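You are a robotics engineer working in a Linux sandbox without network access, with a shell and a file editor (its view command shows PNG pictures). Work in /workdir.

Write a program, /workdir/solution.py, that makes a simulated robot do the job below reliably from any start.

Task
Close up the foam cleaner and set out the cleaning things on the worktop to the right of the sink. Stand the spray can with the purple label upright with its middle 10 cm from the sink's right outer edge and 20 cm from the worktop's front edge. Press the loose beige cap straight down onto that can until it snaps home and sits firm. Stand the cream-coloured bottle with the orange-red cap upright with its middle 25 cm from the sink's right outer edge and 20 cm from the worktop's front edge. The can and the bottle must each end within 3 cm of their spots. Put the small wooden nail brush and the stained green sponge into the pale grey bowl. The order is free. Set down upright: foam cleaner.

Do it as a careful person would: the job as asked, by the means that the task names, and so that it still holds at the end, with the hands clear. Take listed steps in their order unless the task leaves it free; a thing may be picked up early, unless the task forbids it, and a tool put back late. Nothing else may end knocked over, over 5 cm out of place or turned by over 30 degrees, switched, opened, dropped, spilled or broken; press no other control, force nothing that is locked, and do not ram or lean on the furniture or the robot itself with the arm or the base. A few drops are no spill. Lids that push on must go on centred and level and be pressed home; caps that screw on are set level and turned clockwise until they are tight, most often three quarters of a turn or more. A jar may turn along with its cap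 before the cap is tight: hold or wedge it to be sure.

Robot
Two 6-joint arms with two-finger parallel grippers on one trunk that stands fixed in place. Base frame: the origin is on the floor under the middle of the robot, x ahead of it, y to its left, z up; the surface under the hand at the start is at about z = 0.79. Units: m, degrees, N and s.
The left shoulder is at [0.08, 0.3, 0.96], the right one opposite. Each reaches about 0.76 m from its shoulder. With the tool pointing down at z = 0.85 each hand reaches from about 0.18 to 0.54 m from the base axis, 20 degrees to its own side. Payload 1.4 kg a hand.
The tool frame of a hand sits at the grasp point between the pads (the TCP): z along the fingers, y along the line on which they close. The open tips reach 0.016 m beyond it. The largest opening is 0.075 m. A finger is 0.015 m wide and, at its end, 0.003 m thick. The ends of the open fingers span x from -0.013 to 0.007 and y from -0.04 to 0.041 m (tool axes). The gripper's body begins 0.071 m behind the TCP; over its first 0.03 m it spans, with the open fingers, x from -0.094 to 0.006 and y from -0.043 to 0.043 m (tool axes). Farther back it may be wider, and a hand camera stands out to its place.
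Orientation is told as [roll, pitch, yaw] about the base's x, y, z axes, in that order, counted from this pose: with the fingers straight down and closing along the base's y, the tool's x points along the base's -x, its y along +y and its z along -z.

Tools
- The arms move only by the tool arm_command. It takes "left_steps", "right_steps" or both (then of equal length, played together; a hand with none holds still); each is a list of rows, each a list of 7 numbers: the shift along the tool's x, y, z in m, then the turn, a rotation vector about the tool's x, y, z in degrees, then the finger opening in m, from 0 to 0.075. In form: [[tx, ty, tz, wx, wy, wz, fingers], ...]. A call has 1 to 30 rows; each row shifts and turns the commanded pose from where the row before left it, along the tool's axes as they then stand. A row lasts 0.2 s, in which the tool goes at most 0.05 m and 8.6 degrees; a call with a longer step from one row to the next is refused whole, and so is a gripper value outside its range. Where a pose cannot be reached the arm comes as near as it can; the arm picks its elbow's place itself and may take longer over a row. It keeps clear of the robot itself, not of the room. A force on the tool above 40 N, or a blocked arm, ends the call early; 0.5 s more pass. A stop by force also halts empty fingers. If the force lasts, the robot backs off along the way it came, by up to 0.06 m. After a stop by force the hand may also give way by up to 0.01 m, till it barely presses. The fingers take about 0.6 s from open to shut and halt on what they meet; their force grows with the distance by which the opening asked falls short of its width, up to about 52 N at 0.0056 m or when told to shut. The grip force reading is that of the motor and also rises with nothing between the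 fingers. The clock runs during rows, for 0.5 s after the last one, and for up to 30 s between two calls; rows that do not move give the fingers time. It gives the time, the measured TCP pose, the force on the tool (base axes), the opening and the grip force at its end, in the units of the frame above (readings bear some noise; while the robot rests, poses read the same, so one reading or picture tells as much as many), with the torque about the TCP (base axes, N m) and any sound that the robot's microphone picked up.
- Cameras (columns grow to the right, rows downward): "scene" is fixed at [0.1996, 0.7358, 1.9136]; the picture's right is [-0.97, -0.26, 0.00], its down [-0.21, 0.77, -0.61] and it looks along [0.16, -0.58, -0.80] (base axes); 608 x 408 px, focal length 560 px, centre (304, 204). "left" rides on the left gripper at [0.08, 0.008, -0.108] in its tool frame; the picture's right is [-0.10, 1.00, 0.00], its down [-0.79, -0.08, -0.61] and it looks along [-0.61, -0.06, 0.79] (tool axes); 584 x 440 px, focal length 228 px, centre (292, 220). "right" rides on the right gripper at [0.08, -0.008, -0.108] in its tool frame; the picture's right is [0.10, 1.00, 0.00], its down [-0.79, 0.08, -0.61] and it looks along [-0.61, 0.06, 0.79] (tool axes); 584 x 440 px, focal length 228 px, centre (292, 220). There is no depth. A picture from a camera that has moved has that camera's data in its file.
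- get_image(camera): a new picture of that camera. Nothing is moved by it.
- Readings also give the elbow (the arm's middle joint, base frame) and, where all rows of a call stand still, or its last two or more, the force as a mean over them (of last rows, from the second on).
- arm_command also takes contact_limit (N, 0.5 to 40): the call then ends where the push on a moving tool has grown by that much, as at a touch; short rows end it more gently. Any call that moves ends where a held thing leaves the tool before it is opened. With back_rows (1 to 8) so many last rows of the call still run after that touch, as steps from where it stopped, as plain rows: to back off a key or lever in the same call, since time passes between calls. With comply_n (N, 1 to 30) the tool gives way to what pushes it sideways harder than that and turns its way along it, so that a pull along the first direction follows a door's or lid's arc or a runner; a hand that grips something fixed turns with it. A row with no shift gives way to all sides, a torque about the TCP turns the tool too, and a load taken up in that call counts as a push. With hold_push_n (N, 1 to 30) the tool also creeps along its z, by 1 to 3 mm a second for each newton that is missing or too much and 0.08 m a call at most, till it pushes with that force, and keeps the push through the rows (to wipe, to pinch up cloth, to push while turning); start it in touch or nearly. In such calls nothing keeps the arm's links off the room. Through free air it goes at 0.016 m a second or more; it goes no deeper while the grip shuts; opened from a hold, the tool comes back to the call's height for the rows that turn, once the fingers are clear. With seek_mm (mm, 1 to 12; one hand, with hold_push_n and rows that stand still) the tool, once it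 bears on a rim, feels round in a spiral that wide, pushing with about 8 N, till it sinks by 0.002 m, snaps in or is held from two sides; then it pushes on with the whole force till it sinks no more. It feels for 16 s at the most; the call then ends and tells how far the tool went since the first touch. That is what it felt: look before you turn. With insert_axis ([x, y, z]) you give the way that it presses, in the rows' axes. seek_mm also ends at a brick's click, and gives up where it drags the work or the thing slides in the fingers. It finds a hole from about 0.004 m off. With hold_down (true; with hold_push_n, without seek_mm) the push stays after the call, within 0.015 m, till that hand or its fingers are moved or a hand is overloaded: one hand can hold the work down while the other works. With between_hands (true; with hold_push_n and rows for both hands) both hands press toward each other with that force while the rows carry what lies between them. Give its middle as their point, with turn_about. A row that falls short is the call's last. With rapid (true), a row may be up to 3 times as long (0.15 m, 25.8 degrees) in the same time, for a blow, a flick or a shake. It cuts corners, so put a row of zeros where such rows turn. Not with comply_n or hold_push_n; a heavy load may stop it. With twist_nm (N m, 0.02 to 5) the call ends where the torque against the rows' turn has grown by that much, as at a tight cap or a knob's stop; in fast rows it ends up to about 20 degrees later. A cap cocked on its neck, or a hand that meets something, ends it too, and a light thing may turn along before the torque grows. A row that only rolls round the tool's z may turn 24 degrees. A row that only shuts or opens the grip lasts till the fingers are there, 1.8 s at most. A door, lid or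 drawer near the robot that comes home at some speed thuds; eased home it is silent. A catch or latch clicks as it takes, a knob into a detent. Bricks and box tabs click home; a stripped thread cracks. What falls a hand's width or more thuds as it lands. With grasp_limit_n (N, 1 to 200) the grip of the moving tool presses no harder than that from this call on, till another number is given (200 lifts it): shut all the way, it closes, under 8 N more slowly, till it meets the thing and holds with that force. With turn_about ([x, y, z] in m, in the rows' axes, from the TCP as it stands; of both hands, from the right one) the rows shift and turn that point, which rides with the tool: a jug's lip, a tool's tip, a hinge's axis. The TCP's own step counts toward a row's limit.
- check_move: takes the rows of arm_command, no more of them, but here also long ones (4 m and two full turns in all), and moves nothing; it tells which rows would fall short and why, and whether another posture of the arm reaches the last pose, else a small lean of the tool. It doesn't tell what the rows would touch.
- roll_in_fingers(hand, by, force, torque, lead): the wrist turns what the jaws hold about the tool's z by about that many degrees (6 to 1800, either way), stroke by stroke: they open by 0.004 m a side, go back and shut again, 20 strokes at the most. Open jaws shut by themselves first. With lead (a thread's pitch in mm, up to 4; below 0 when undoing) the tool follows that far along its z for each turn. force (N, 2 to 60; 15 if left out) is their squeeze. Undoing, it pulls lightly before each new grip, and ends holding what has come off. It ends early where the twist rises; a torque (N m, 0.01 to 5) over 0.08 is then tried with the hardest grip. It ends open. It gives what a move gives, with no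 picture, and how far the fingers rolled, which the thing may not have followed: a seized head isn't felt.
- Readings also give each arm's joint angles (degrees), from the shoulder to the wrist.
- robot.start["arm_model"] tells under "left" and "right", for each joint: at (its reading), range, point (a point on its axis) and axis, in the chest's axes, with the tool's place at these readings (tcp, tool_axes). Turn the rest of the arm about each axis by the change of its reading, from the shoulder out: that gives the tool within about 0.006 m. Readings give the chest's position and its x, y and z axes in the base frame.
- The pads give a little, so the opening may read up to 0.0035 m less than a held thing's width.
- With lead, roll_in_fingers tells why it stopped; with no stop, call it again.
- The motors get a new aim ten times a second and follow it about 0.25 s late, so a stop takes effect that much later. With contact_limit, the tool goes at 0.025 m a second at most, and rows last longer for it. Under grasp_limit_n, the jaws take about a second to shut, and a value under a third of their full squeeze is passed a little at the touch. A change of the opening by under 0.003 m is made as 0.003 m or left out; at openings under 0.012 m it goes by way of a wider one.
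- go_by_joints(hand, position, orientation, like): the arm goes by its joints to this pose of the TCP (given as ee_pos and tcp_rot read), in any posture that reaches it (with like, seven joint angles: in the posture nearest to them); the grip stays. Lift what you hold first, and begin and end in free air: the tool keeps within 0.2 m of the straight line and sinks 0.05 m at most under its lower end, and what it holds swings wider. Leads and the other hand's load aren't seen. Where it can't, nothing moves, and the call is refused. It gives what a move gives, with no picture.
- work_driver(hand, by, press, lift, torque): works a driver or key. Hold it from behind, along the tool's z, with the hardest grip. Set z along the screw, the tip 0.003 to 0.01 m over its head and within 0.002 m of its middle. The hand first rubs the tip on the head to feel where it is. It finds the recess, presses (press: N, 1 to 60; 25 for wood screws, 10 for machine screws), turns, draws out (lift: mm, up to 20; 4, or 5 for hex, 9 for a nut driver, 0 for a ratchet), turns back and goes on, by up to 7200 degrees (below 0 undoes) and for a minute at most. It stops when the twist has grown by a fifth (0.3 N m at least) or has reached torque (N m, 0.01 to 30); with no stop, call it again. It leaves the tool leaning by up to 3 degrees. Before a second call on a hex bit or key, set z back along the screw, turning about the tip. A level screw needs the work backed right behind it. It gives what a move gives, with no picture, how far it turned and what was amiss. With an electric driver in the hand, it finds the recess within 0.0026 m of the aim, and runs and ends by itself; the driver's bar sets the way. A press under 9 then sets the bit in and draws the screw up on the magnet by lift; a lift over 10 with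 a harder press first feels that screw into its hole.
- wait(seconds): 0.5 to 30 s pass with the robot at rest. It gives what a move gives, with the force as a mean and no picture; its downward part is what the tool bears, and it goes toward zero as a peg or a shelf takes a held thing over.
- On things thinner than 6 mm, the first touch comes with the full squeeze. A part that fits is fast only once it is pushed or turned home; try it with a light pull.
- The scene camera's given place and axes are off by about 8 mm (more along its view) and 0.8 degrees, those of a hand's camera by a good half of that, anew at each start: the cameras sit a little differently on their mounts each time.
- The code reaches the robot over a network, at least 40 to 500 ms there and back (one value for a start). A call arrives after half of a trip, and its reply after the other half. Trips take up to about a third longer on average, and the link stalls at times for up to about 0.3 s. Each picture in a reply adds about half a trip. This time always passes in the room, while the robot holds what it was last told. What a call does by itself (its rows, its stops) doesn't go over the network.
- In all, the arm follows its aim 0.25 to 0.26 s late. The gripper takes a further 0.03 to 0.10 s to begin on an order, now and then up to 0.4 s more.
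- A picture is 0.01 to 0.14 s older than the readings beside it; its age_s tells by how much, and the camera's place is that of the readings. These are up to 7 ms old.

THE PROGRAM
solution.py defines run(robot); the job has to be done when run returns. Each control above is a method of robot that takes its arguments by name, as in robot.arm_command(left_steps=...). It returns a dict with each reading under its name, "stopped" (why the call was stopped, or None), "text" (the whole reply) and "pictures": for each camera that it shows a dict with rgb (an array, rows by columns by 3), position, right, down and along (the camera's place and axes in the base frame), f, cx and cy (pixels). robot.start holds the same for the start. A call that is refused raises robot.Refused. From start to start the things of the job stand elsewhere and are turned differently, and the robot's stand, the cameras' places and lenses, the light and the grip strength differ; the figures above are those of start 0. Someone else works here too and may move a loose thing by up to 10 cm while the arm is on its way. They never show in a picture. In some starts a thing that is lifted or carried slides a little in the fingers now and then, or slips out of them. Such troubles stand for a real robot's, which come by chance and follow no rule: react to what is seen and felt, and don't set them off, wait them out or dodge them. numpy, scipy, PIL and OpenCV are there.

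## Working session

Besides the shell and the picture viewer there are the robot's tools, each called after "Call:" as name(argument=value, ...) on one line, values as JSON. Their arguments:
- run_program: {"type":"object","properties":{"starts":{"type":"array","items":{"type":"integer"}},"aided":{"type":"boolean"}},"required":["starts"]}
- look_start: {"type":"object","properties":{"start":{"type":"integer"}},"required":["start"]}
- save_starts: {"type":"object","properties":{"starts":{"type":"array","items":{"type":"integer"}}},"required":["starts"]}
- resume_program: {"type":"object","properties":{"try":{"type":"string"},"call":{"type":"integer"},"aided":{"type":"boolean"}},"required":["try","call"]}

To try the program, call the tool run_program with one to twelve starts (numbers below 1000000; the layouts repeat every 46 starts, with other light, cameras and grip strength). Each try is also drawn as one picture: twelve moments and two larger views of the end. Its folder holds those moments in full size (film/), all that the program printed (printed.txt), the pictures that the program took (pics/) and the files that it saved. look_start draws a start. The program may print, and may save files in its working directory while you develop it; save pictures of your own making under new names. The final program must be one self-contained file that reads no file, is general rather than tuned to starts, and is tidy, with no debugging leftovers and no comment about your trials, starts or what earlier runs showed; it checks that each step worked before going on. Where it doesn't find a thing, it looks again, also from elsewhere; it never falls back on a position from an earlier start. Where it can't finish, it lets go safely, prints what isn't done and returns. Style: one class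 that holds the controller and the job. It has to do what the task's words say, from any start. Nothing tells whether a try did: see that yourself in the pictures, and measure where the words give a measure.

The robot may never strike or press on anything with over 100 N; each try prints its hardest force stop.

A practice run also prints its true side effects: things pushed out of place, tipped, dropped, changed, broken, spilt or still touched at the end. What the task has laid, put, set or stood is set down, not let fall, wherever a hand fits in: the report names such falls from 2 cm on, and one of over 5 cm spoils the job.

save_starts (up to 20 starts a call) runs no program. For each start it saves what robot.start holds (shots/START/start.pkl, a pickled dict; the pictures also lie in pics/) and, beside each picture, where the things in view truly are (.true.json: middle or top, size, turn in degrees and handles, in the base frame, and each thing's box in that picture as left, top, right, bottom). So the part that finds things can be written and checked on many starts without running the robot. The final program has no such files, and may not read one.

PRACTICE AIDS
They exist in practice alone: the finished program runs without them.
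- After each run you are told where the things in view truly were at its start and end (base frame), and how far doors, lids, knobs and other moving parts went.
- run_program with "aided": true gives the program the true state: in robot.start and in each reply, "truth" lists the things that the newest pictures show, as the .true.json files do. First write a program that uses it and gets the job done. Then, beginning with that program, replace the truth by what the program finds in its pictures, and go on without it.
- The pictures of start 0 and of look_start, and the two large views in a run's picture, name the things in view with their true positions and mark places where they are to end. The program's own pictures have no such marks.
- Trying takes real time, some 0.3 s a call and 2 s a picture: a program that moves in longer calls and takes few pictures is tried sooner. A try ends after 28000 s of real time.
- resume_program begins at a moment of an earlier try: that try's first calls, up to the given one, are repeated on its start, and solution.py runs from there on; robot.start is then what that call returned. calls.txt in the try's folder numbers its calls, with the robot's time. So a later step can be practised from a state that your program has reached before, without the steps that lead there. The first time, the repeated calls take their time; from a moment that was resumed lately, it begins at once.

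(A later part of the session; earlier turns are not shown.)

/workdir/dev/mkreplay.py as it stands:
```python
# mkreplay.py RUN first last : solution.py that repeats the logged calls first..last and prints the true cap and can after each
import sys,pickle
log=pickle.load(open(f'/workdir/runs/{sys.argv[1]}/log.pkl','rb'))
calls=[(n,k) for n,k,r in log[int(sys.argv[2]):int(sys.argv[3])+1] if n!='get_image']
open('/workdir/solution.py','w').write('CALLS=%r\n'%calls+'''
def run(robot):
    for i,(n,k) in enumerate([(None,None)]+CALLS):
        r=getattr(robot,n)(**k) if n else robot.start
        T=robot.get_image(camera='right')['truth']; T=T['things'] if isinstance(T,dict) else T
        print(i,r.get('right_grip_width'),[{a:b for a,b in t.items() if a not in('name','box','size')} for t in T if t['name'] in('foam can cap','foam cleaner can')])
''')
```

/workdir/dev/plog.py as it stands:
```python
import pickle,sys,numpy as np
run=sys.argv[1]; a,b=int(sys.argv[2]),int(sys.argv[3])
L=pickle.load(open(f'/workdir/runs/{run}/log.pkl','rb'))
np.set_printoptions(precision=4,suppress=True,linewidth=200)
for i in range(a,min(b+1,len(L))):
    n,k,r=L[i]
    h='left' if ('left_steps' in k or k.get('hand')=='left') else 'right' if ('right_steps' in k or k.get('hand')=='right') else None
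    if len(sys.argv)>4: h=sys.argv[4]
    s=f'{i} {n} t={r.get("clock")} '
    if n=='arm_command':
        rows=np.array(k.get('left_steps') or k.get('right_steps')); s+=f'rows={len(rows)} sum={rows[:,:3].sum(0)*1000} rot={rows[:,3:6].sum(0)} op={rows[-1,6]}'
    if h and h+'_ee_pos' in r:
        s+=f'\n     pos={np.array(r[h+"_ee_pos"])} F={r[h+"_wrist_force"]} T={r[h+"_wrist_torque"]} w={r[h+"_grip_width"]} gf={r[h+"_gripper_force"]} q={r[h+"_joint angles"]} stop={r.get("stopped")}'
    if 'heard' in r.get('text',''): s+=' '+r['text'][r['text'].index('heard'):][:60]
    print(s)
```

```bash
cd /workdir
cat > solution.py <<'EOF'
def run(robot):
    T=robot.get_image(camera='right')['truth']; T=T['things'] if isinstance(T,dict) else T
    print([{a:b for a,b in t.items() if a not in('name','box','size')} for t in T if t['name'] in('foam can cap','foam cleaner can')])
EOF
for d in runs/016_* runs/019_* runs/020_*; do echo "${d##*/}: $(grep -E 'held cap' $d/notes.txt | tail -1 | sed -E 's/^[0-9|]+ held cap//; s/ +/ /g') | $(grep -E 'recheck cap' $d/notes.txt | tail -1| sed -E 's/^[0-9|]+ recheck cap//; s/ +/ /g' | cut -c1-24) | $(grep -E 'press 3 ' $d/notes.txt | head -1 | sed -E 's/^[0-9|]+ press 3//; s/ +/ /g; s/\] \[.*\]/]/')"; done
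```

```text
016_start63:  58.70 [-2.2 -0.7 0.9] 31.61 0.27 slid [-4.3 -1.4 1.7] 1.95 42.79 0.37 |  [0. 1. 0.] 0.37 0.87 1. |  [-0.7 0.4 2.1] False
016_start64:  60.70 [-1.8 1.3 0.5] 37.68 0.32 slid [-3.6 2.7 1.5] 0.84 41.77 0.35 |  [ 5. -6. 0.] 0.15 0.78  |  [ 2. -1.5 6.3] False
016_start65:  59.50 [-2.2 -1.1 0.7] 38.59 0.32 slid [-2.1 -1. 0.7] 1.06 39.74 0.33 |  [-2.5 0. 0. ] 0.40 0.90 |  [1.8 0. 1. ] False
016_start66:  60.50 [-1.7 1.3 0.5] 34.59 0.27 slid [-3.5 2.6 1.5] 1.88 43.85 0.35 |  [-3.5 3.5 0. ] 0.33 0.9 |  [0.2 0.2 1.4] True
016_start67:  59.80 [-1.9 0.9 1. ] 21.82 0.18 slid [-5. 2.5 1.9] 1.88 41.01 0.34 |  [-4. 2.5 0. ] 0.31 0.92 |  [ 1.4 -0.4 -0.2] True
016_start68:  60.60 [-2.3 1.6 0.8] 33.05 0.26 slid [-5. 3.3 2.6] 0.28 43.86 0.35 |  [-2.5 3.5 0. ] 0.33 0.9 |  [ 2.1 -1.1 0.4] False
016_start69:  59.50 [-2.2 1.8 0.9] 38.41 0.33 slid [-2.7 2.2 1.6] 0.43 39.56 0.34 |  [-4.5 3.5 0. ] 0.34 0.9 |  [ 0.1 0.8 -1.1] True
016_start70:  59.70 [-2.2 -0.9 0.6] 34.70 0.30 slid [-5.5 -2.2 2.4] 0.17 40.59 0.35 |  [-5. -1.5 0. ] 0.39 0.8 |  [ 0.1 0. -0.6] False
016_start71:  59.60 [-1.9 0.8 0.3] 30.71 0.26 slid [-4.5 2. 1.5] 1.06 39.81 0.34 |  [-6.5 2.5 0. ] 0.34 0.9 |  [ 0.7 -0.4 1.1] False
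016_start72:  58.80 [-2.1 -0.6 0.3] 35.45 0.30 slid [-4.8 -1.3 1.6] 0.70 39.69 0.34 |  [-5. 0. 0.] 0.38 0.85 1 |  [0.7 0.3 1.3] False
016_start73:  60.70 [-2.4 1.4 0.8] 36.71 0.31 slid [-5.1 3. 2.3] 0.12 43.96 0.37 |  [-3.5 2.5 0. ] 0.32 0.9 |  [-0.4 -0.9 1.3] False
016_start74:  59.40 [-1.9 -0.7 0.3] 36.50 0.31 slid [-5.1 -2. 1.5] 0.04 43.80 0.36 |  [-5.5 -1. 0. ] 0.40 0.8 |  [ 0.3 -0.4 0.8] False
019_start75:  58.90 [-2. 1.4 0. ] 36.41 0.32 slid [-4.1 2.9 1.2] 0.54 39.50 0.35 |  [-0.5 1.5 0. ] 0.31 0.9 |  [ 2.3 -2.3 0.6] True
019_start76:  59.10 [-1.9 -0.9 0.3] 27.63 0.23 slid [-4.5 -2.2 1.5] 1.15 37.41 0.32 |  [-5. -2.5 0. ] 0.40 0.8 |  [-0.9 0.1 0. ] True
019_start77:  60.80 [-0.6 0.3 1.8] 19.52 0.15 slid [-6.9 3.5 3.7] 2.56 42.30 0.33 |  [-3.4 1.8 0. ] 0.32 0.9 |  [ 0.3 -0.5 1. ] True
019_start78:  60.50 [-1.6 -1.2 0.3] 28.84 0.24 slid [-4.3 -3.3 1.8] 1.51 37.72 0.31 |  [-4.6 -2.9 0. ] 0.38 0. |  [ 0.2 1.3 -0.7] False
019_start79:  59.00 [-2.1 1. 0.7] 25.84 0.21 slid [-5.2 2.5 1.7] 1.98 44.90 0.37 |  [-2.5 0. 0. ] 0.34 0.91 |  [ 1.5 -0.4 1.1] True
019_start80:  60.50 [-2.2 -1.1 0.5] 33.30 0.28 slid [-3.6 -1.9 1.1] 0.29 36.29 0.30 |  [-2.5 0. 0. ] 0.39 0.90 |  [ 0.1 -1. 1.1] False
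019_start81:  60.50 [-2. 1.3 0.8] 41.30 0.34 slid [-3.3 2. 1.4] 0.14 43.56 0.36 |  [0. 0. 0.] 0.32 0.90 1. |  [ 1. -0.8 2.6] False
019_start82:  59.80 [-2.3 -0.9 0.5] 35.96 0.30 slid [-4.7 -1.8 1.6] 0.60 41.56 0.34 |  [-3.5 -2.5 0. ] 0.38 0. |  [2. 0.7 1.4] False
019_start83:  59.10 [-2. -0.8 0.3] 26.60 0.23 slid [-7.2 -2.9 2.1] 0.23 41.22 0.35 |  [-3.5 -1.5 0. ] 0.39 0. |  [0.7 0.2 0.1] False
019_start84:  |  | 
019_start85:  59.20 [-2.5 -0.7 0.8] 31.62 0.26 slid [-5.5 -1.6 2.3] 0.33 42.87 0.35 |  [-0.5 1. 0. ] 0.39 0.93 |  [-1.1 -1. 0.5] True
019_start95:  52.60 [ 1.9 1.2 -0.4] 30.57 0.28 slid [1.5 0.9 0.3] 3.31 35.19 0.33 |  [-2.5 -4. 0. ] 0.28 0.9 | 
020_start101:  49.10 [-2.6 -1.1 0.7] -3.29 -0.03 slid [-3. -1.2 16.6] 2.91 45.38 0.47 |  [-9. -4. 0.] 0.22 0.02  |  [ 0. 1.2 10.8] False
020_start141:  59.30 [-1.8 -0.9 0.3] 29.83 0.25 slid [-4.4 -2.2 1.5] 0.77 39.18 0.33 |  [-6. -2.5 0. ] 0.39 0.9 |  [0.7 0.9 0.7] True
020_start147:  58.20 [-2.3 -0.6 0.8] 34.47 0.29 slid [-4.8 -1.2 1.5] 0.80 44.02 0.37 |  [-3.5 -1. 0. ] 0.40 0.9 |  [4.2 2.2 0.1] False
020_start84:  58.90 [-2.8 -0.9 0.8] 34.49 0.30 slid [-6.2 -1.9 2.3] 1.13 41.95 0.36 |  [-5. -1. 0.] 0.38 0.93  |  [0.3 0. 0.7] True
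020_start86:  58.80 [-2.8 0.8 0.8] 29.66 0.25 slid [-6.1 1.8 2.4] 0.91 38.40 0.32 |  [-6. 0. 0.] 0.35 0.92 1 |  [ 0.5 -1. 0.2] True
020_start87:  59.20 [-2.2 0.7 0.7] 29.80 0.25 slid [-5. 1.7 2.1] 1.94 41.50 0.34 |  [-5. 2.5 0. ] 0.32 0.92 |  [ 0.9 0. -0.7] True
020_start88:  59.80 [-2.2 -1. 0.5] 29.15 0.25 slid [-5.5 -2.4 1.7] 0.32 40.76 0.34 |  [-3.5 -2. 0. ] 0.39 0.9 |  [2.4 0.9 1.6] True
020_start89:  59.90 [-2.3 1.7 0.8] 34.38 0.28 slid [-3.7 2.8 2. ] 0.15 40.09 0.33 |  [-3.5 3.5 0. ] 0.31 0.9 |  [ 1. -1.8 0.2] True
020_start90:  60.10 [-2. -0.9 0.3] 33.37 0.29 slid [-4.6 -2. 1.5] 0.93 40.55 0.34 |  [-6.5 -2.5 0. ] 0.39 0. |  [0.3 0.6 0. ] False
020_start91:  59.30 [-2.1 -1. 0.9] 36.87 0.32 slid [-3.2 -1.6 1.2] 0.74 38.78 0.33 |  [-5. -2.5 0. ] 0.39 0.9 |  [ 2.1 0.5 -1. ] True
020_start95:  58.90 [-2.3 -0.8 0.8] 33.35 0.28 slid [-5.4 -1.9 2.3] 0.59 42.38 0.36 |  [11.5 18.5 0. ] 0.13 0. |  [-0.1 -0.2 10.4] Falsegrep: runs/019_start84/notes.txt: No such file or directory
grep: runs/019_start84/notes.txt: No such file or directory
grep: runs/019_start84/notes.txt: No such file or directory
```

Call:
resume_program(try="020_start95", call=171, aided=true)

```text
start 95: the program ran to its end; ended at 306 s after 1 calls; force stops 0; side effects: none; picture: runs/022_start95/film.png
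truly, at the start (base frame, m): foam cleaner can middle [0.774, -0.174, 0.865], turned 126.0 degrees; sink-side worktop top [0.44, -0.16, 0.79], turned -90.0 degrees; cream cleaner bottle middle [0.737, -0.061, 0.911], turned -98.0 degrees; nail brush middle [0.371, -0.38, 0.807], turned 37.0 degrees; cleaning bowl middle [0.603, -0.442, 0.824], turned -111.0 degrees; old scouring sponge middle [0.35, -0.25, 0.808]; used sediment cartridge middle [0.456, 0.25, 0.729], turned -89.0 degrees; used granular carbon cartridge middle [0.488, 0.195, 0.726], turned -90.0 degrees; foam can cap middle [0.35, -0.08, 0.813], turned -90.0 degrees; dish cloth middle [0.598, 0.361, 0.745], its own corners [[0.54, 0.398, 0.755], [0.653, 0.395, 0.754], [0.654, 0.35, 0.657], [0.542, 0.342, 0.657]], 25% lying open; used sediment cartridge middle [0.464, 0.107, 0.727], turned -90.0 degrees; used carbon block cartridge middle [0.527, 0.135, 0.725], turned -80.0 degrees; chopstick middle [0.65, -0.175, 0.905], turned -90.0 degrees; chopstick middle [0.664, -0.176, 0.905], turned -90.0 degrees; chopstick middle [0.678, -0.177, 0.904], turned -90.0 degrees; chopstick holder middle [0.674, -0.149, 0.865], turned -94.0 degrees
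truly, at the end (base frame, m): foam cleaner can middle [0.468, -0.091, 0.865], turned 132.0 degrees; sink-side worktop top [0.44, -0.16, 0.79], turned -90.0 degrees; cream cleaner bottle middle [0.737, -0.061, 0.911], turned -98.0 degrees; cleaning bowl middle [0.603, -0.442, 0.824], turned -111.0 degrees; old scouring sponge middle [0.606, -0.426, 0.855]; foam can cap middle [0.481, -0.082, 0.947], turned -88.0 degrees; chopstick middle [0.645, -0.166, 0.897], turned -61.0 degrees; chopstick middle [0.658, -0.167, 0.897], turned -60.0 degrees; chopstick middle [0.672, -0.168, 0.897], turned -60.0 degrees; chopstick middle [0.687, -0.169, 0.897], turned -62.0 degrees; chopstick holder middle [0.672, -0.15, 0.865], turned -95.0 degrees; cream cleaner bottle cap middle [0.737, -0.061, 1.026], turned -98.0 degrees; used sediment cartridge middle [0.464, 0.107, 0.727], turned -90.0 degrees; dish soap bottle cap middle [0.793, -0.034, 1.036], turned -96.0 degrees; dish soap bottle middle [0.793, -0.034, 0.916], turned -96.0 degrees; used carbon block cartridge middle [0.527, 0.135, 0.725], turned -80.0 degrees
truly, parts that move: foam can button slides from 0 (shut) to 3 (open) mm: -0 at the start, -0 to -0 on the way, -0 at the end
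[{'centre': [0.468, -0.091, 0.865], 'yaw': 132.0, 'tilt': 0, 'foot_top_z': [0.79, 0.94]}, {'centre': [0.481, -0.082, 0.947], 'yaw': -88.0, 'tilt': 23, 'foot_top_z': [0.91, 0.985]}]
```

Call:
resume_program(try="020_start95", call=169, aided=true)

```text
start 95: the program ran to its end; ended at 302 s after 1 calls; force stops 0; side effects: foam can/cap is still touched; picture: runs/023_start95/film.png
truly, at the start (base frame, m): foam cleaner can middle [0.774, -0.174, 0.865], turned 126.0 degrees; sink-side worktop top [0.44, -0.16, 0.79], turned -90.0 degrees; cream cleaner bottle middle [0.737, -0.061, 0.911], turned -98.0 degrees; nail brush middle [0.371, -0.38, 0.807], turned 37.0 degrees; cleaning bowl middle [0.603, -0.442, 0.824], turned -111.0 degrees; old scouring sponge middle [0.35, -0.25, 0.808]; used sediment cartridge middle [0.456, 0.25, 0.729], turned -89.0 degrees; used granular carbon cartridge middle [0.488, 0.195, 0.726], turned -90.0 degrees; foam can cap middle [0.35, -0.08, 0.813], turned -90.0 degrees; dish cloth middle [0.598, 0.361, 0.745], its own corners [[0.54, 0.398, 0.755], [0.653, 0.395, 0.754], [0.654, 0.35, 0.657], [0.542, 0.342, 0.657]], 25% lying open; used sediment cartridge middle [0.464, 0.107, 0.727], turned -90.0 degrees; used carbon block cartridge middle [0.527, 0.135, 0.725], turned -80.0 degrees; chopstick middle [0.65, -0.175, 0.905], turned -90.0 degrees; chopstick middle [0.664, -0.176, 0.905], turned -90.0 degrees; chopstick middle [0.678, -0.177, 0.904], turned -90.0 degrees; chopstick holder middle [0.674, -0.149, 0.865], turned -94.0 degrees
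truly, at the end (base frame, m): foam cleaner can middle [0.466, -0.09, 0.865], turned 134.0 degrees; cream cleaner bottle middle [0.737, -0.061, 0.911], turned -98.0 degrees; cleaning bowl middle [0.603, -0.442, 0.824], turned -111.0 degrees; old scouring sponge middle [0.606, -0.426, 0.855]; foam can cap middle [0.465, -0.091, 0.944], turned -85.0 degrees; chopstick middle [0.645, -0.166, 0.897], turned -61.0 degrees; chopstick middle [0.658, -0.167, 0.897], turned -60.0 degrees; chopstick middle [0.672, -0.168, 0.897], turned -60.0 degrees; chopstick holder middle [0.672, -0.15, 0.865], turned -95.0 degrees; chopstick middle [0.687, -0.169, 0.897], turned -62.0 degrees; cream cleaner bottle cap middle [0.737, -0.061, 1.026], turned -98.0 degrees; used sediment cartridge middle [0.464, 0.107, 0.727], turned -90.0 degrees; used carbon block cartridge middle [0.527, 0.135, 0.725], turned -80.0 degrees; dish soap bottle middle [0.793, -0.034, 0.916], turned -96.0 degrees; drinking tap lever middle [0.751, 0.043, 0.829], turned to 90.0 degrees (shut 0.0, open 90.0); dish soap bottle cap middle [0.793, -0.034, 1.036], turned -96.0 degrees
truly, parts that move: foam can button slides from 0 (shut) to 3 (open) mm: -0 at the start, -0 to -0 on the way, -0 at the end; drinking tap lever turns from 0 (shut) to 90 (open) degrees: 90 at the start, 90 to 90 on the way, 90 at the end
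[{'centre': [0.466, -0.09, 0.865], 'yaw': 134.0, 'tilt': 0, 'foot_top_z': [0.79, 0.94]}, {'centre': [0.465, -0.091, 0.944], 'yaw': -85.0, 'tilt': 0, 'foot_top_z': [0.921, 0.967]}]
```

```bash
cd /workdir; grep -E "cap|press|TROUBLE|lower" runs/020_start101/notes.txt | tail -32 | cut -c1-170
```

```text
260|80 search cap [514.5  -4.  790. ] 65.25 0.00 0.04 0.27 0.00 0.98
260|80 TROUBLE the cap was not found
275|86   lower 5.00 1.02 [0.6, 0.4, 0.0]
281|89 search cap [479.4 -63.5 923. ] 0.00 0.00 0.04 0.13 0.13 0.53
283|90 search cap [ 848. -205.  790.] 100.36 0.00 0.04 0.21 0.15 0.79
285|91 search cap [490.6 -77.6 923. ] 0.00 0.00 0.04 0.20 0.09 0.75
287|92 search cap [737.3   3.5 790. ] -159.87 0.00 0.04 0.24 0.04 0.87
289|93 search cap [490.6 -77.3 923. ] 0.00 0.00 0.04 0.22 0.01 0.78
291|94 search cap [642.5 -38.  790. ] -169.92 0.00 0.04 0.19 0.05 0.71
291|94 TROUBLE the cap was not found
293|96 search cap [481.6 -69.3 923. ] 0.00 0.00 0.04 0.14 0.09 0.52
295|97 search cap [ 605.  -106.5  790. ] 101.38 0.00 0.04 0.20 0.18 0.79
297|98 search cap [ 707.5 -233.   790. ] 102.68 0.00 0.04 0.09 0.12 0.38
299|99 search cap [489.4 -78.7 923. ] 0.00 0.00 0.04 0.21 0.04 0.78
301|100 search cap [679.5 -53.5 790. ] -175.42 0.00 0.04 0.19 0.18 0.75
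303|101 search cap [637. -40. 790.] -173.48 0.00 0.04 0.17 0.06 0.64
303|101 TROUBLE the cap was not found
305|103 search cap [482.6 -70.3 923. ] 0.00 0.00 0.04 0.14 0.09 0.52
307|104 search cap [ 604.  -106.5  790. ] 101.56 0.00 0.04 0.20 0.16 0.78
309|105 search cap [486.5 -91.4 923. ] 0.00 0.00 0.04 0.17 0.05 0.62
311|106 search cap [486.5 -91.4 923. ] 0.00 0.00 0.04 0.18 0.05 0.66
313|107 search cap [679.  -54.5 790. ] -171.75 0.00 0.04 0.20 0.21 0.80
315|108 search cap [683.4 -39.3 790. ] -174.68 0.00 0.04 0.17 0.15 0.67
315|108 TROUBLE the cap was not found
317|110 search cap [482.6 -70.3 923. ] 0.00 0.00 0.04 0.14 0.10 0.53
319|111 search cap [ 604.4 -106.5  790. ] 100.64 0.00 0.04 0.19 0.17 0.76
321|112 search cap [ 687. -235.  790.] 104.74 0.00 0.04 0.11 0.10 0.43
323|113 search cap [489.  -80.4 923. ] 0.00 0.00 0.04 0.22 0.04 0.80
325|114 search cap [489.  -80.4 923. ] 0.00 0.00 0.04 0.22 0.03 0.79
327|115 search cap [679. -54. 790.] -173.69 0.00 0.04 0.20 0.15 0.77
327|115 TROUBLE the cap was not found
349|121   lower 5.00 1.20 [-0.9, -0.3, -0.5]
```

Call:
resume_program(try="020_start95", call=170, aided=true)

```text
start 95: the program ran to its end; ended at 303 s after 1 calls; force stops 0; side effects: none; picture: runs/024_start95/film.png
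truly, at the start (base frame, m): foam cleaner can middle [0.774, -0.174, 0.865], turned 126.0 degrees; sink-side worktop top [0.44, -0.16, 0.79], turned -90.0 degrees; cream cleaner bottle middle [0.737, -0.061, 0.911], turned -98.0 degrees; nail brush middle [0.371, -0.38, 0.807], turned 37.0 degrees; cleaning bowl middle [0.603, -0.442, 0.824], turned -111.0 degrees; old scouring sponge middle [0.35, -0.25, 0.808]; used sediment cartridge middle [0.456, 0.25, 0.729], turned -89.0 degrees; used granular carbon cartridge middle [0.488, 0.195, 0.726], turned -90.0 degrees; foam can cap middle [0.35, -0.08, 0.813], turned -90.0 degrees; dish cloth middle [0.598, 0.361, 0.745], its own corners [[0.54, 0.398, 0.755], [0.653, 0.395, 0.754], [0.654, 0.35, 0.657], [0.542, 0.342, 0.657]], 25% lying open; used sediment cartridge middle [0.464, 0.107, 0.727], turned -90.0 degrees; used carbon block cartridge middle [0.527, 0.135, 0.725], turned -80.0 degrees; chopstick middle [0.65, -0.175, 0.905], turned -90.0 degrees; chopstick middle [0.664, -0.176, 0.905], turned -90.0 degrees; chopstick middle [0.678, -0.177, 0.904], turned -90.0 degrees; chopstick holder middle [0.674, -0.149, 0.865], turned -94.0 degrees
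truly, at the end (base frame, m): foam cleaner can middle [0.466, -0.09, 0.865], turned 134.0 degrees; cream cleaner bottle middle [0.737, -0.061, 0.911], turned -98.0 degrees; cleaning bowl middle [0.603, -0.442, 0.824], turned -111.0 degrees; old scouring sponge middle [0.606, -0.426, 0.855]; foam can cap middle [0.466, -0.091, 0.944], turned -85.0 degrees; chopstick middle [0.645, -0.166, 0.897], turned -61.0 degrees; chopstick middle [0.658, -0.167, 0.897], turned -60.0 degrees; chopstick middle [0.672, -0.168, 0.897], turned -60.0 degrees; chopstick holder middle [0.672, -0.15, 0.865], turned -95.0 degrees; chopstick middle [0.687, -0.169, 0.897], turned -62.0 degrees; cream cleaner bottle cap middle [0.737, -0.061, 1.026], turned -98.0 degrees; used sediment cartridge middle [0.464, 0.107, 0.727], turned -90.0 degrees; used carbon block cartridge middle [0.527, 0.135, 0.725], turned -80.0 degrees; dish soap bottle middle [0.793, -0.034, 0.916], turned -96.0 degrees; drinking tap lever middle [0.751, 0.043, 0.829], turned to 90.0 degrees (shut 0.0, open 90.0); dish soap bottle cap middle [0.793, -0.034, 1.036], turned -96.0 degrees
truly, parts that move: drinking tap lever turns from 0 (shut) to 90 (open) degrees: 90 at the start, 90 to 90 on the way, 90 at the end
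[{'centre': [0.466, -0.09, 0.865], 'yaw': 134.0, 'tilt': 0, 'foot_top_z': [0.79, 0.94]}, {'centre': [0.466, -0.091, 0.944], 'yaw': -85.0, 'tilt': 0, 'foot_top_z': [0.921, 0.967]}]
```

```bash
cd /workdir; grep -n -E "cap|press|TROUBLE|lower" runs/020_start101/notes.txt | sed -n '/gripped cap/,/TROUBLE/p' | head -40 | cut -c1-170; echo; grep -n -E "cap|press|TROUBLE|lower" runs/016_start64/notes.txt | sed -n '/gripped cap/,$p' | head -24 | cut -c1-170; python3 dev/plog.py 020_start95 165 172
```

```text
148:158|50 gripped cap 53.70 2.10
151:160|51 held cap 50.20 [0.8 0.3 0. ] 30.69 0.28 slid [ 0.3  0.1 -0.5] 3.15 32.92 0.30
154:162|52 held cap 50.20 [ 0.2  0.1 -0.7] 36.43 0.33 slid [-0.8 -0.4 -0. ] 1.87 36.92 0.34
160:166|53 held cap 59.60 [-1.9 -0.9  0.3] 29.54 0.25 slid [-4.5 -2.2  1.5] 1.44 39.65 0.34
163:168|53   lower 5.00 2.90 [0.4, 0.1, 1.4]
164:169|53   lower 10.00 3.42 [-2.9, -1.4, 0.1]
165:170|53 release cap [472.1 -95.3 921. ] 0.47
167:173|54 recheck cap [ 8.9 -0.8  0. ] 0.24 0.85 1.18
171:178|54 press 3 [ 0.   1.2 10.8] [-0.8, -1.3, 6.3] False
172:179|54 press 7 [-2.5  0.   9.8] [-1.9, -0.3, 10.2] False
173:180|54 press 11 [-8.2 -1.   7.2] [-4.4, -1.3, 13.1] False
174:181|54 press 15 [-11.4  -1.3   5.8] [-2.9, -0.5, 19.2] False
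175:182|54 press 19 [-18.4  -4.3  -2.5] [-1.6, 0.4, 22.2] False
176:183|54 press 23 [-19.1  -4.8  -4.3] [-3.0, -0.5, 25.4] False
177:184|54 press 27 [-19.3  -4.8  -6.9] [-4.5, -1.1, 27.8] False
178:185|54 press 31 [-20.   -5.3  -6.5] [-5.8, -1.2, 30.9] False
179:188|54 TROUBLE stopped in row 6 (right hand): the force on the tool passed its limit at 233 N (the readings are from after the stop)
221:220|68 gripped cap 52.60 1.50
224:222|69 held cap 49.10 [ 0.4  0.2 -0.8] 41.57 0.37 slid [-0.7 -0.3 -0.6] 2.66 43.03 0.39
227:224|70 held cap 49.10 [-1.2 -0.5  0.5] 48.99 0.44 slid [-0.4 -0.2 -0. ] 1.21 49.12 0.45
236:231|71 held cap 49.10 [-2.6 -1.1  0.7] -3.29 -0.03 slid [-3.  -1.2 16.6] 2.91 45.38 0.47
244:238|71   lower 5.00 12.67 [-2.6, -1.3, 7.9]
245:240|71 release cap [508.  -88.  935.6] 0.35
247:243|72 recheck cap [-9. -4.  0.] 0.22 0.02 0.79
248:244|73 search cap [501.8 -99.4 923. ] 0.00 0.00 0.04 0.20 0.08 0.76
252:247|74 search cap [487.4 -83.9 923. ] 0.00 0.00 0.04 0.18 0.07 0.66
255:249|75 search cap [493.9 -81.4 923. ] 0.00 0.00 0.04 0.20 0.08 0.76
259:252|76 search cap [493.9 -79.9 923. ] 0.00 0.00 0.04 0.19 0.06 0.70
262:254|77 search cap [493.9 -79.9 923. ] 0.00 0.00 0.04 0.19 0.07 0.71
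265:256|78 search cap [ 482.4 -123.2  790. ] 57.77 0.00 0.04 0.20 0.45 0.88
268:258|79 search cap [522.9 -86.9 923. ] 0.00 0.00 0.04 0.20 0.07 0.74
271:260|80 search cap [514.5  -4.  790. ] 65.25 0.00 0.04 0.27 0.00 0.98
272:260|80 TROUBLE the cap was not found

108:112|35 gripped cap 56.40 1.50
111:114|36 held cap 52.80 [ 1.8 -1.  -0.3] 26.84 0.24 slid [ 1.5 -0.9 -0.8] 2.15 27.11 0.24
114:116|37 held cap 52.80 [-0.3  0.3 -0. ] 36.94 0.33 slid [-0.4  0.3 -0. ] 0.87 37.66 0.34
120:120|38 held cap 60.70 [-1.8  1.3  0.5] 37.68 0.32 slid [-3.6  2.7  1.5] 0.84 41.77 0.35
124:123|38   lower 5.00 5.39 [-0.4, 0.4, 1.7]
125:124|38   lower 10.00 5.68 [-3.2, 2.4, 0.9]
126:125|38 release cap [466.8  10.8 922.4] 0.44
128:128|39 recheck cap [ 5. -6.  0.] 0.15 0.78 0.85
132:133|39 press 3 [ 2.  -1.5  6.3] [4.3, -2.0, 5.5] False
133:134|39 press 7 [ 1.2 -1.   6.1] [-0.9, 1.4, 8.6] False
134:135|39 press 11 [ 0.8 -0.4  6.3] [-4.2, 4.3, 9.4] False
135:136|39 press 15 [0.6 0.3 6.7] [-2.9, 2.3, 16.1] False
136:137|39 press 19 [0.2 2.7 5. ] [-2.8, 1.7, 20.6] False
137:138|39 press 23 [-0.6  1.4  1.1] [-0.1, 0.4, 24.5] False
138:139|39 press 27 [-8.1  6.6 -4.2] [-3.7, 2.1, 26.0] True
139:140|39 press 31 [-7.2  6.6 -3.2] [2.3, -1.4, 34.9] True
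162:163|46   lower 5.00 1.71 [-0.1, -0.5, -2.7]
165 arm_command t=296.9 rows=4 sum=[ 7.7791  0.6814 19.1385] rot=[-0.2134  1.8328  0.0376] op=0.0
     pos=[ 0.4712 -0.0931  0.9636] F=[-0.1, 0.7, 1.3] T=[-0.02, 0.05, 0.02] w=0.0589 gf=6.1 q=[27.5, 24.8, 0.0, 80.0, 46.3, 93.0, 2.6] stop=None
166 arm_command t=297.9 rows=2 sum=[ 1.1534 -0.0722  1.8251] rot=[0.067  0.4495 0.1426] op=0.0
     pos=[ 0.4713 -0.0935  0.9605] F=[-1.9, 0.3, 0.5] T=[-0.02, -0.04, -0.03] w=0.0589 gf=5.9 q=[27.5, 25.1, 0.0, 80.1, 46.2, 92.9, 2.6] stop=None
167 arm_command t=299.0 rows=2 sum=[2.3698 0.3068 4.383 ] rot=[-0.0001 -0.0054 -0.001 ] op=0.0
     pos=[ 0.4711 -0.0932  0.9561] F=[1.3, 0.6, 2.3] T=[-0.08, 0.07, -0.03] w=0.0589 gf=5.9 q=[27.5, 25.2, 0.0, 81.0, 45.3, 92.9, 2.6] stop=None
168 arm_command t=300.1 rows=2 sum=[2.3729 0.3067 4.384 ] rot=[-0.0001 -0.0051 -0.001 ] op=0.0
     pos=[ 0.4722 -0.0928  0.9522] F=[3.4, 1.8, 3.4] T=[-0.08, 0.14, -0.02] w=0.0589 gf=6.6 q=[27.5, 25.2, 0.0, 81.9, 44.1, 92.9, 2.6] stop=None
169 arm_command t=301.2 rows=2 sum=[ 0.5238 -0.0008  0.2668] rot=[ 0.0019  0.1131 -0.0052] op=0.0
     pos=[ 0.4721 -0.0924  0.9521] F=[0.7, 0.6, 1.8] T=[-0.04, 0.11, 0.0] w=0.0589 gf=5.8 q=[27.5, 25.2, 0.0, 81.9, 44.1, 92.9, 2.6] stop=None
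170 arm_command t=302.5 rows=2 sum=[0. 0. 0.] rot=[0. 0. 0.] op=0.075
     pos=[ 0.472  -0.0923  0.9519] F=[-1.0, 0.2, 1.0] T=[0.02, 0.01, -0.01] w=0.0749 gf=0.2 q=[27.6, 25.2, 0.0, 81.9, 44.1, 92.9, 2.6] stop=None
171 arm_command t=306.0 rows=14 sum=[ -6.265    0.0964 -94.5806] rot=[ 0.2624 -1.0484  0.2177] op=0.075
     pos=[ 0.4358 -0.1091  1.0211] F=[1.2, -0.6, -1.5] T=[0.01, -0.05, 0.04] w=0.0749 gf=0.2 q=[27.8, 17.5, 0.0, 76.5, 58.1, 93.0, 3.0] stop=None
172 get_image t=None 
```

```bash
cd /workdir; python3 dev/mkreplay.py 020_start95 171 171; sed -i "s/print(i,r.get('right_grip_width'),/print(i,r['clock'],r['right_ee_pos'],r['right_wrist_force'],r.get('right_grip_width'),/" solution.py; tail -5 solution.py; ls runs/02[1-4]_start95; tail -4 runs/022_start95/calls.txt runs/023_start95/calls.txt runs/024_start95/calls.txt
```

```text
def run(robot):
    for i,(n,k) in enumerate([(None,None)]+CALLS):
        r=getattr(robot,n)(**k) if n else robot.start
        T=robot.get_image(camera='right')['truth']; T=T['things'] if isinstance(T,dict) else T
        print(i,r['clock'],r['right_ee_pos'],r['right_wrist_force'],r.get('right_grip_width'),[{a:b for a,b in t.items() if a not in('name','box','size')} for t in T if t['name'] in('foam can cap','foam cleaner can')])
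runs/021_start95:
calls.txt
film
film.png
pics
printed.txt
solution.py

runs/022_start95:
calls.txt
film
film.png
pics
printed.txt
solution.py

runs/023_start95:
calls.txt
film
film.png
pics
printed.txt
solution.py

runs/024_start95:
calls.txt
film
film.png
pics
printed.txt
solution.pytail: option used in invalid context -- 4
```

Call:
resume_program(try="020_start95", call=170, aided=true)

```text
start 95: the program ran to its end; ended at 307 s after 3 calls; force stops 0; side effects: none; picture: runs/025_start95/film.png
truly, at the start (base frame, m): foam cleaner can middle [0.774, -0.174, 0.865], turned 126.0 degrees; sink-side worktop top [0.44, -0.16, 0.79], turned -90.0 degrees; cream cleaner bottle middle [0.737, -0.061, 0.911], turned -98.0 degrees; nail brush middle [0.371, -0.38, 0.807], turned 37.0 degrees; cleaning bowl middle [0.603, -0.442, 0.824], turned -111.0 degrees; old scouring sponge middle [0.35, -0.25, 0.808]; used sediment cartridge middle [0.456, 0.25, 0.729], turned -89.0 degrees; used granular carbon cartridge middle [0.488, 0.195, 0.726], turned -90.0 degrees; foam can cap middle [0.35, -0.08, 0.813], turned -90.0 degrees; dish cloth middle [0.598, 0.361, 0.745], its own corners [[0.54, 0.398, 0.755], [0.653, 0.395, 0.754], [0.654, 0.35, 0.657], [0.542, 0.342, 0.657]], 25% lying open; used sediment cartridge middle [0.464, 0.107, 0.727], turned -90.0 degrees; used carbon block cartridge middle [0.527, 0.135, 0.725], turned -80.0 degrees; chopstick middle [0.65, -0.175, 0.905], turned -90.0 degrees; chopstick middle [0.664, -0.176, 0.905], turned -90.0 degrees; chopstick middle [0.678, -0.177, 0.904], turned -90.0 degrees; chopstick holder middle [0.674, -0.149, 0.865], turned -94.0 degrees
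truly, at the end (base frame, m): foam cleaner can middle [0.466, -0.09, 0.865], turned 134.0 degrees; cream cleaner bottle middle [0.737, -0.061, 0.911], turned -98.0 degrees; cleaning bowl middle [0.603, -0.442, 0.824], turned -111.0 degrees; old scouring sponge middle [0.606, -0.426, 0.855]; foam can cap middle [0.466, -0.091, 0.944], turned -85.0 degrees; chopstick middle [0.645, -0.166, 0.897], turned -61.0 degrees; chopstick middle [0.658, -0.167, 0.897], turned -60.0 degrees; chopstick middle [0.672, -0.168, 0.897], turned -60.0 degrees; chopstick middle [0.687, -0.169, 0.897], turned -62.0 degrees; chopstick holder middle [0.672, -0.15, 0.865], turned -95.0 degrees; cream cleaner bottle cap middle [0.737, -0.061, 1.026], turned -98.0 degrees; used sediment cartridge middle [0.464, 0.107, 0.727], turned -90.0 degrees; dish soap bottle cap middle [0.793, -0.034, 1.036], turned -96.0 degrees; dish soap bottle middle [0.793, -0.034, 0.916], turned -96.0 degrees; used carbon block cartridge middle [0.527, 0.135, 0.725], turned -80.0 degrees; drinking tap lever middle [0.751, 0.043, 0.829], turned to 90.0 degrees (shut 0.0, open 90.0)
truly, parts that move: drinking tap lever turns from 0 (shut) to 90 (open) degrees: 90 at the start, 90 to 90 on the way, 90 at the end
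0 302.5 [0.4741, -0.091, 0.9519] [0.3, 0.7, 2.1] 0.0749 [{'centre': [0.466, -0.09, 0.865], 'yaw': 134.0, 'tilt': 0, 'foot_top_z': [0.79, 0.94]}, {'centre': [0.466, -0.091, 0.944], 'yaw': -85.0, 'tilt': 0, 'foot_top_z': [0.921, 0.967]}]
1 306.2 [0.4347, -0.1082, 1.021] [1.4, 0.0, -2.4] 0.0749 [{'centre': [0.466, -0.09, 0.865], 'yaw': 134.0, 'tilt': 0, 'foot_top_z': [0.79, 0.94]}, {'centre': [0.466, -0.091, 0.944], 'yaw': -85.0, 'tilt': 0, 'foot_top_z': [0.921, 0.967]}]
```

```bash
cd /workdir
cat > dev/t_wide.py <<'EOF'
import re,glob,numpy as np,collections
D=collections.defaultdict(list)
for f in sorted(glob.glob('/workdir/runs/01[569]_*/notes.txt')+glob.glob('/workdir/runs/02*/notes.txt')):
    for l in open(f):
        m=re.match(r'(\S+) held (\w+) (\S+) \[(.*?)\] (\S+) (\S+) slid \[(.*?)\] (\S+) (\S+) (\S+)',l)
        if m:
            a=np.array(m[4].split(),float); b=np.array(m[7].split(),float)
            D[m[2]].append((np.linalg.norm(a-b),float(m[9])/max(float(m[5]),1),float(m[5]),float(m[6]),float(m[10]),float(m[8]),f.split('/')[-2],m[1],b))
for k,v in D.items():
    print(k,len(v))
    for lo,hi in((0,1.5),(1.5,3),(3,5),(5,8),(8,15),(15,99)):
        s=[x for x in v if lo<=x[0]<hi]
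        if s: print('  ',lo,hi,len(s),'ratio',np.round(np.percentile([x[1] for x in s],[0,25,50,75,100]),2),'tilt',np.round(np.percentile([x[5] for x in s],[50,100]),1))
EOF
python3 dev/t_wide.py
```

```text
brush 68
   0 1.5 58 ratio [0.95 0.99 1.   1.   1.14] tilt [0.6 1.9]
   1.5 3 4 ratio [0.96 0.97 0.98 0.99 1.  ] tilt [1.3 2.2]
   3 5 4 ratio [0.98 1.06 1.12 1.16 1.16] tilt [1.7 2.3]
   5 8 1 ratio [1.06 1.06 1.06 1.06 1.06] tilt [4.2 4.2]
   8 15 1 ratio [1.01 1.01 1.01 1.01 1.01] tilt [6.4 6.4]
can 70
   0 1.5 42 ratio [0.98 1.   1.   1.01 1.13] tilt [0.4 2.3]
   1.5 3 14 ratio [0.97 0.99 1.   1.01 1.08] tilt [1.7 2.3]
   3 5 9 ratio [0.97 0.99 1.02 1.03 1.31] tilt [3.  7.5]
   5 8 3 ratio [1.01 1.03 1.04 1.05 1.07] tilt [3.8 4.6]
   8 15 1 ratio [1.95 1.95 1.95 1.95 1.95] tilt [2.6 2.6]
   15 99 1 ratio [1.07 1.07 1.07 1.07 1.07] tilt [5.6 5.6]
cap 106
   0 1.5 44 ratio [0.99 1.01 1.04 1.09 1.32] tilt [2.3 4.1]
   1.5 3 28 ratio [1.02 1.08 1.13 1.23 1.43] tilt [2.9 4.7]
   3 5 25 ratio [1.01 1.22 1.31 1.36 1.88] tilt [1.1 4.2]
   5 8 7 ratio [1.25 1.46 1.55 1.72 2.17] tilt [2.6 4.5]
   8 15 1 ratio [3.54 3.54 3.54 3.54 3.54] tilt [5.5 5.5]
   15 99 1 ratio [45.38 45.38 45.38 45.38 45.38] tilt [2.9 2.9]
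bottle 70
   0 1.5 10 ratio [0.92 0.95 0.99 1.01 1.08] tilt [0.8 1.5]
   1.5 3 8 ratio [0.94 1.   1.02 1.03 1.03] tilt [0.5 1.2]
   3 5 7 ratio [0.98 0.99 1.02 1.06 1.12] tilt [1.2 2.6]
   5 8 6 ratio [0.94 0.95 0.99 1.05 1.1 ] tilt [1.6 4.2]
   8 15 11 ratio [0.92 0.97 1.05 1.13 1.17] tilt [2.8 6.2]
   15 99 28 ratio [0.83 0.99 1.02 1.12 1.34] tilt [ 6.9 11.7]
```

```bash
cd /workdir; grep -n -E "holder|TROUBLE|lifted|release" runs/020_start141/notes.txt | cut -c1-170
```

```text
4:21|10 search holder [ 675.7 -150.3  790. ] -94.76 0.00 0.20 0.47 0.52 1.38
28:38|17   lifted [-1.8  0.6 -1.6] [-0.7, -0.7, -3.1]
41:49|19 release brush [ 601.4 -454.8  812.6] 0.28
57:64|24   lifted [0.3 1.  0.7] [-2.2, -0.3, -3.3]
69:76|26 release sponge [ 611.  -432.8  843.9] 0.60
72:81|28 grip holder right 1.12 4 [ 30.  139.    8.    0.    5.5]
75:84|29 recheck holder [-2.  1.  0.] 0.42 0.80 1.37
78:87|29 gripped holder 2.60 46.30
79:88|29   lifted [-1.4 -0.4 -7.8] [-2.9, -1.4, -4.9]
87:99|31 release holder [653.5 -67.5 795.7] 1.71
89:103|32 recheck holder [-5.   2.5  0. ] 0.45 0.68 1.41
110:118|38   lifted [ -0.5   0.6 -12.8] [2.3, -0.2, -5.5]
116:124|40 release can [475.  -90.1 790.8] 0.88
120:128|42 grip holder right 1.83 5 [ 30.  139.    8.    0.    5.5]
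123:131|43 recheck holder [ 1.  -0.4  0. ] 0.43 0.63 1.34
126:134|43 gripped holder 2.60 53.20
127:135|43   lifted [ 0.7  0.3 -6.9] [-1.6, -1.0, -3.7]
129:139|44 TROUBLE stopped in row 14 (right hand): the held thing left the tool
131:142|44 release holder [ 668.6 -156.   909.3] 5.66
132:146|45 search holder [651.6  35.8 790. ] -67.56 0.00 0.20 0.28 0.54 0.93
135:148|46 search holder [674.7 -58.1 790. ] -85.92 0.00 0.20 0.45 0.51 1.33
139:151|47 search holder [674.1 -58.  790. ] -86.92 0.00 0.20 0.45 0.26 1.24
143:154|48 search holder [687.9 -46.4 790. ] -46.58 0.00 0.20 0.27 0.46 0.87
146:156|49 search holder [673.8 -60.3 790. ] -83.40 0.00 0.20 0.43 0.52 1.28
149:158|50 search holder [673.9 -59.7 790. ] -83.68 0.00 0.20 0.42 0.30 1.18
150:159|51 grip holder right 2.09 2 [ 30.  139.    8.    0.    5.5]
153:162|52 recheck holder [-1.5  1.5  0. ] 0.43 0.01 1.07
155:164|52 gripped holder 2.60 52.50
156:165|52   lifted [-0.6 -0.8 -9.1] [-6.2, -2.8, -4.5]
161:172|54 release holder [ 667.3 -147.9  790.9] 0.30
163:176|55 recheck holder [ 1. -1.  0.] 0.44 0.06 1.13
176:186|59   lifted [-0.3 -1.3 -1.3] [-0.6, -1.0, -2.5]
191:196|62 release cap [476.7 -89.9 920.3] 0.51
216:223|68   lifted [  0.6  -1.1 -15.6] [-3.2, -1.3, -6.8]
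222:229|70 release bottle [ 475.8 -240.5  790.8] 0.74
```

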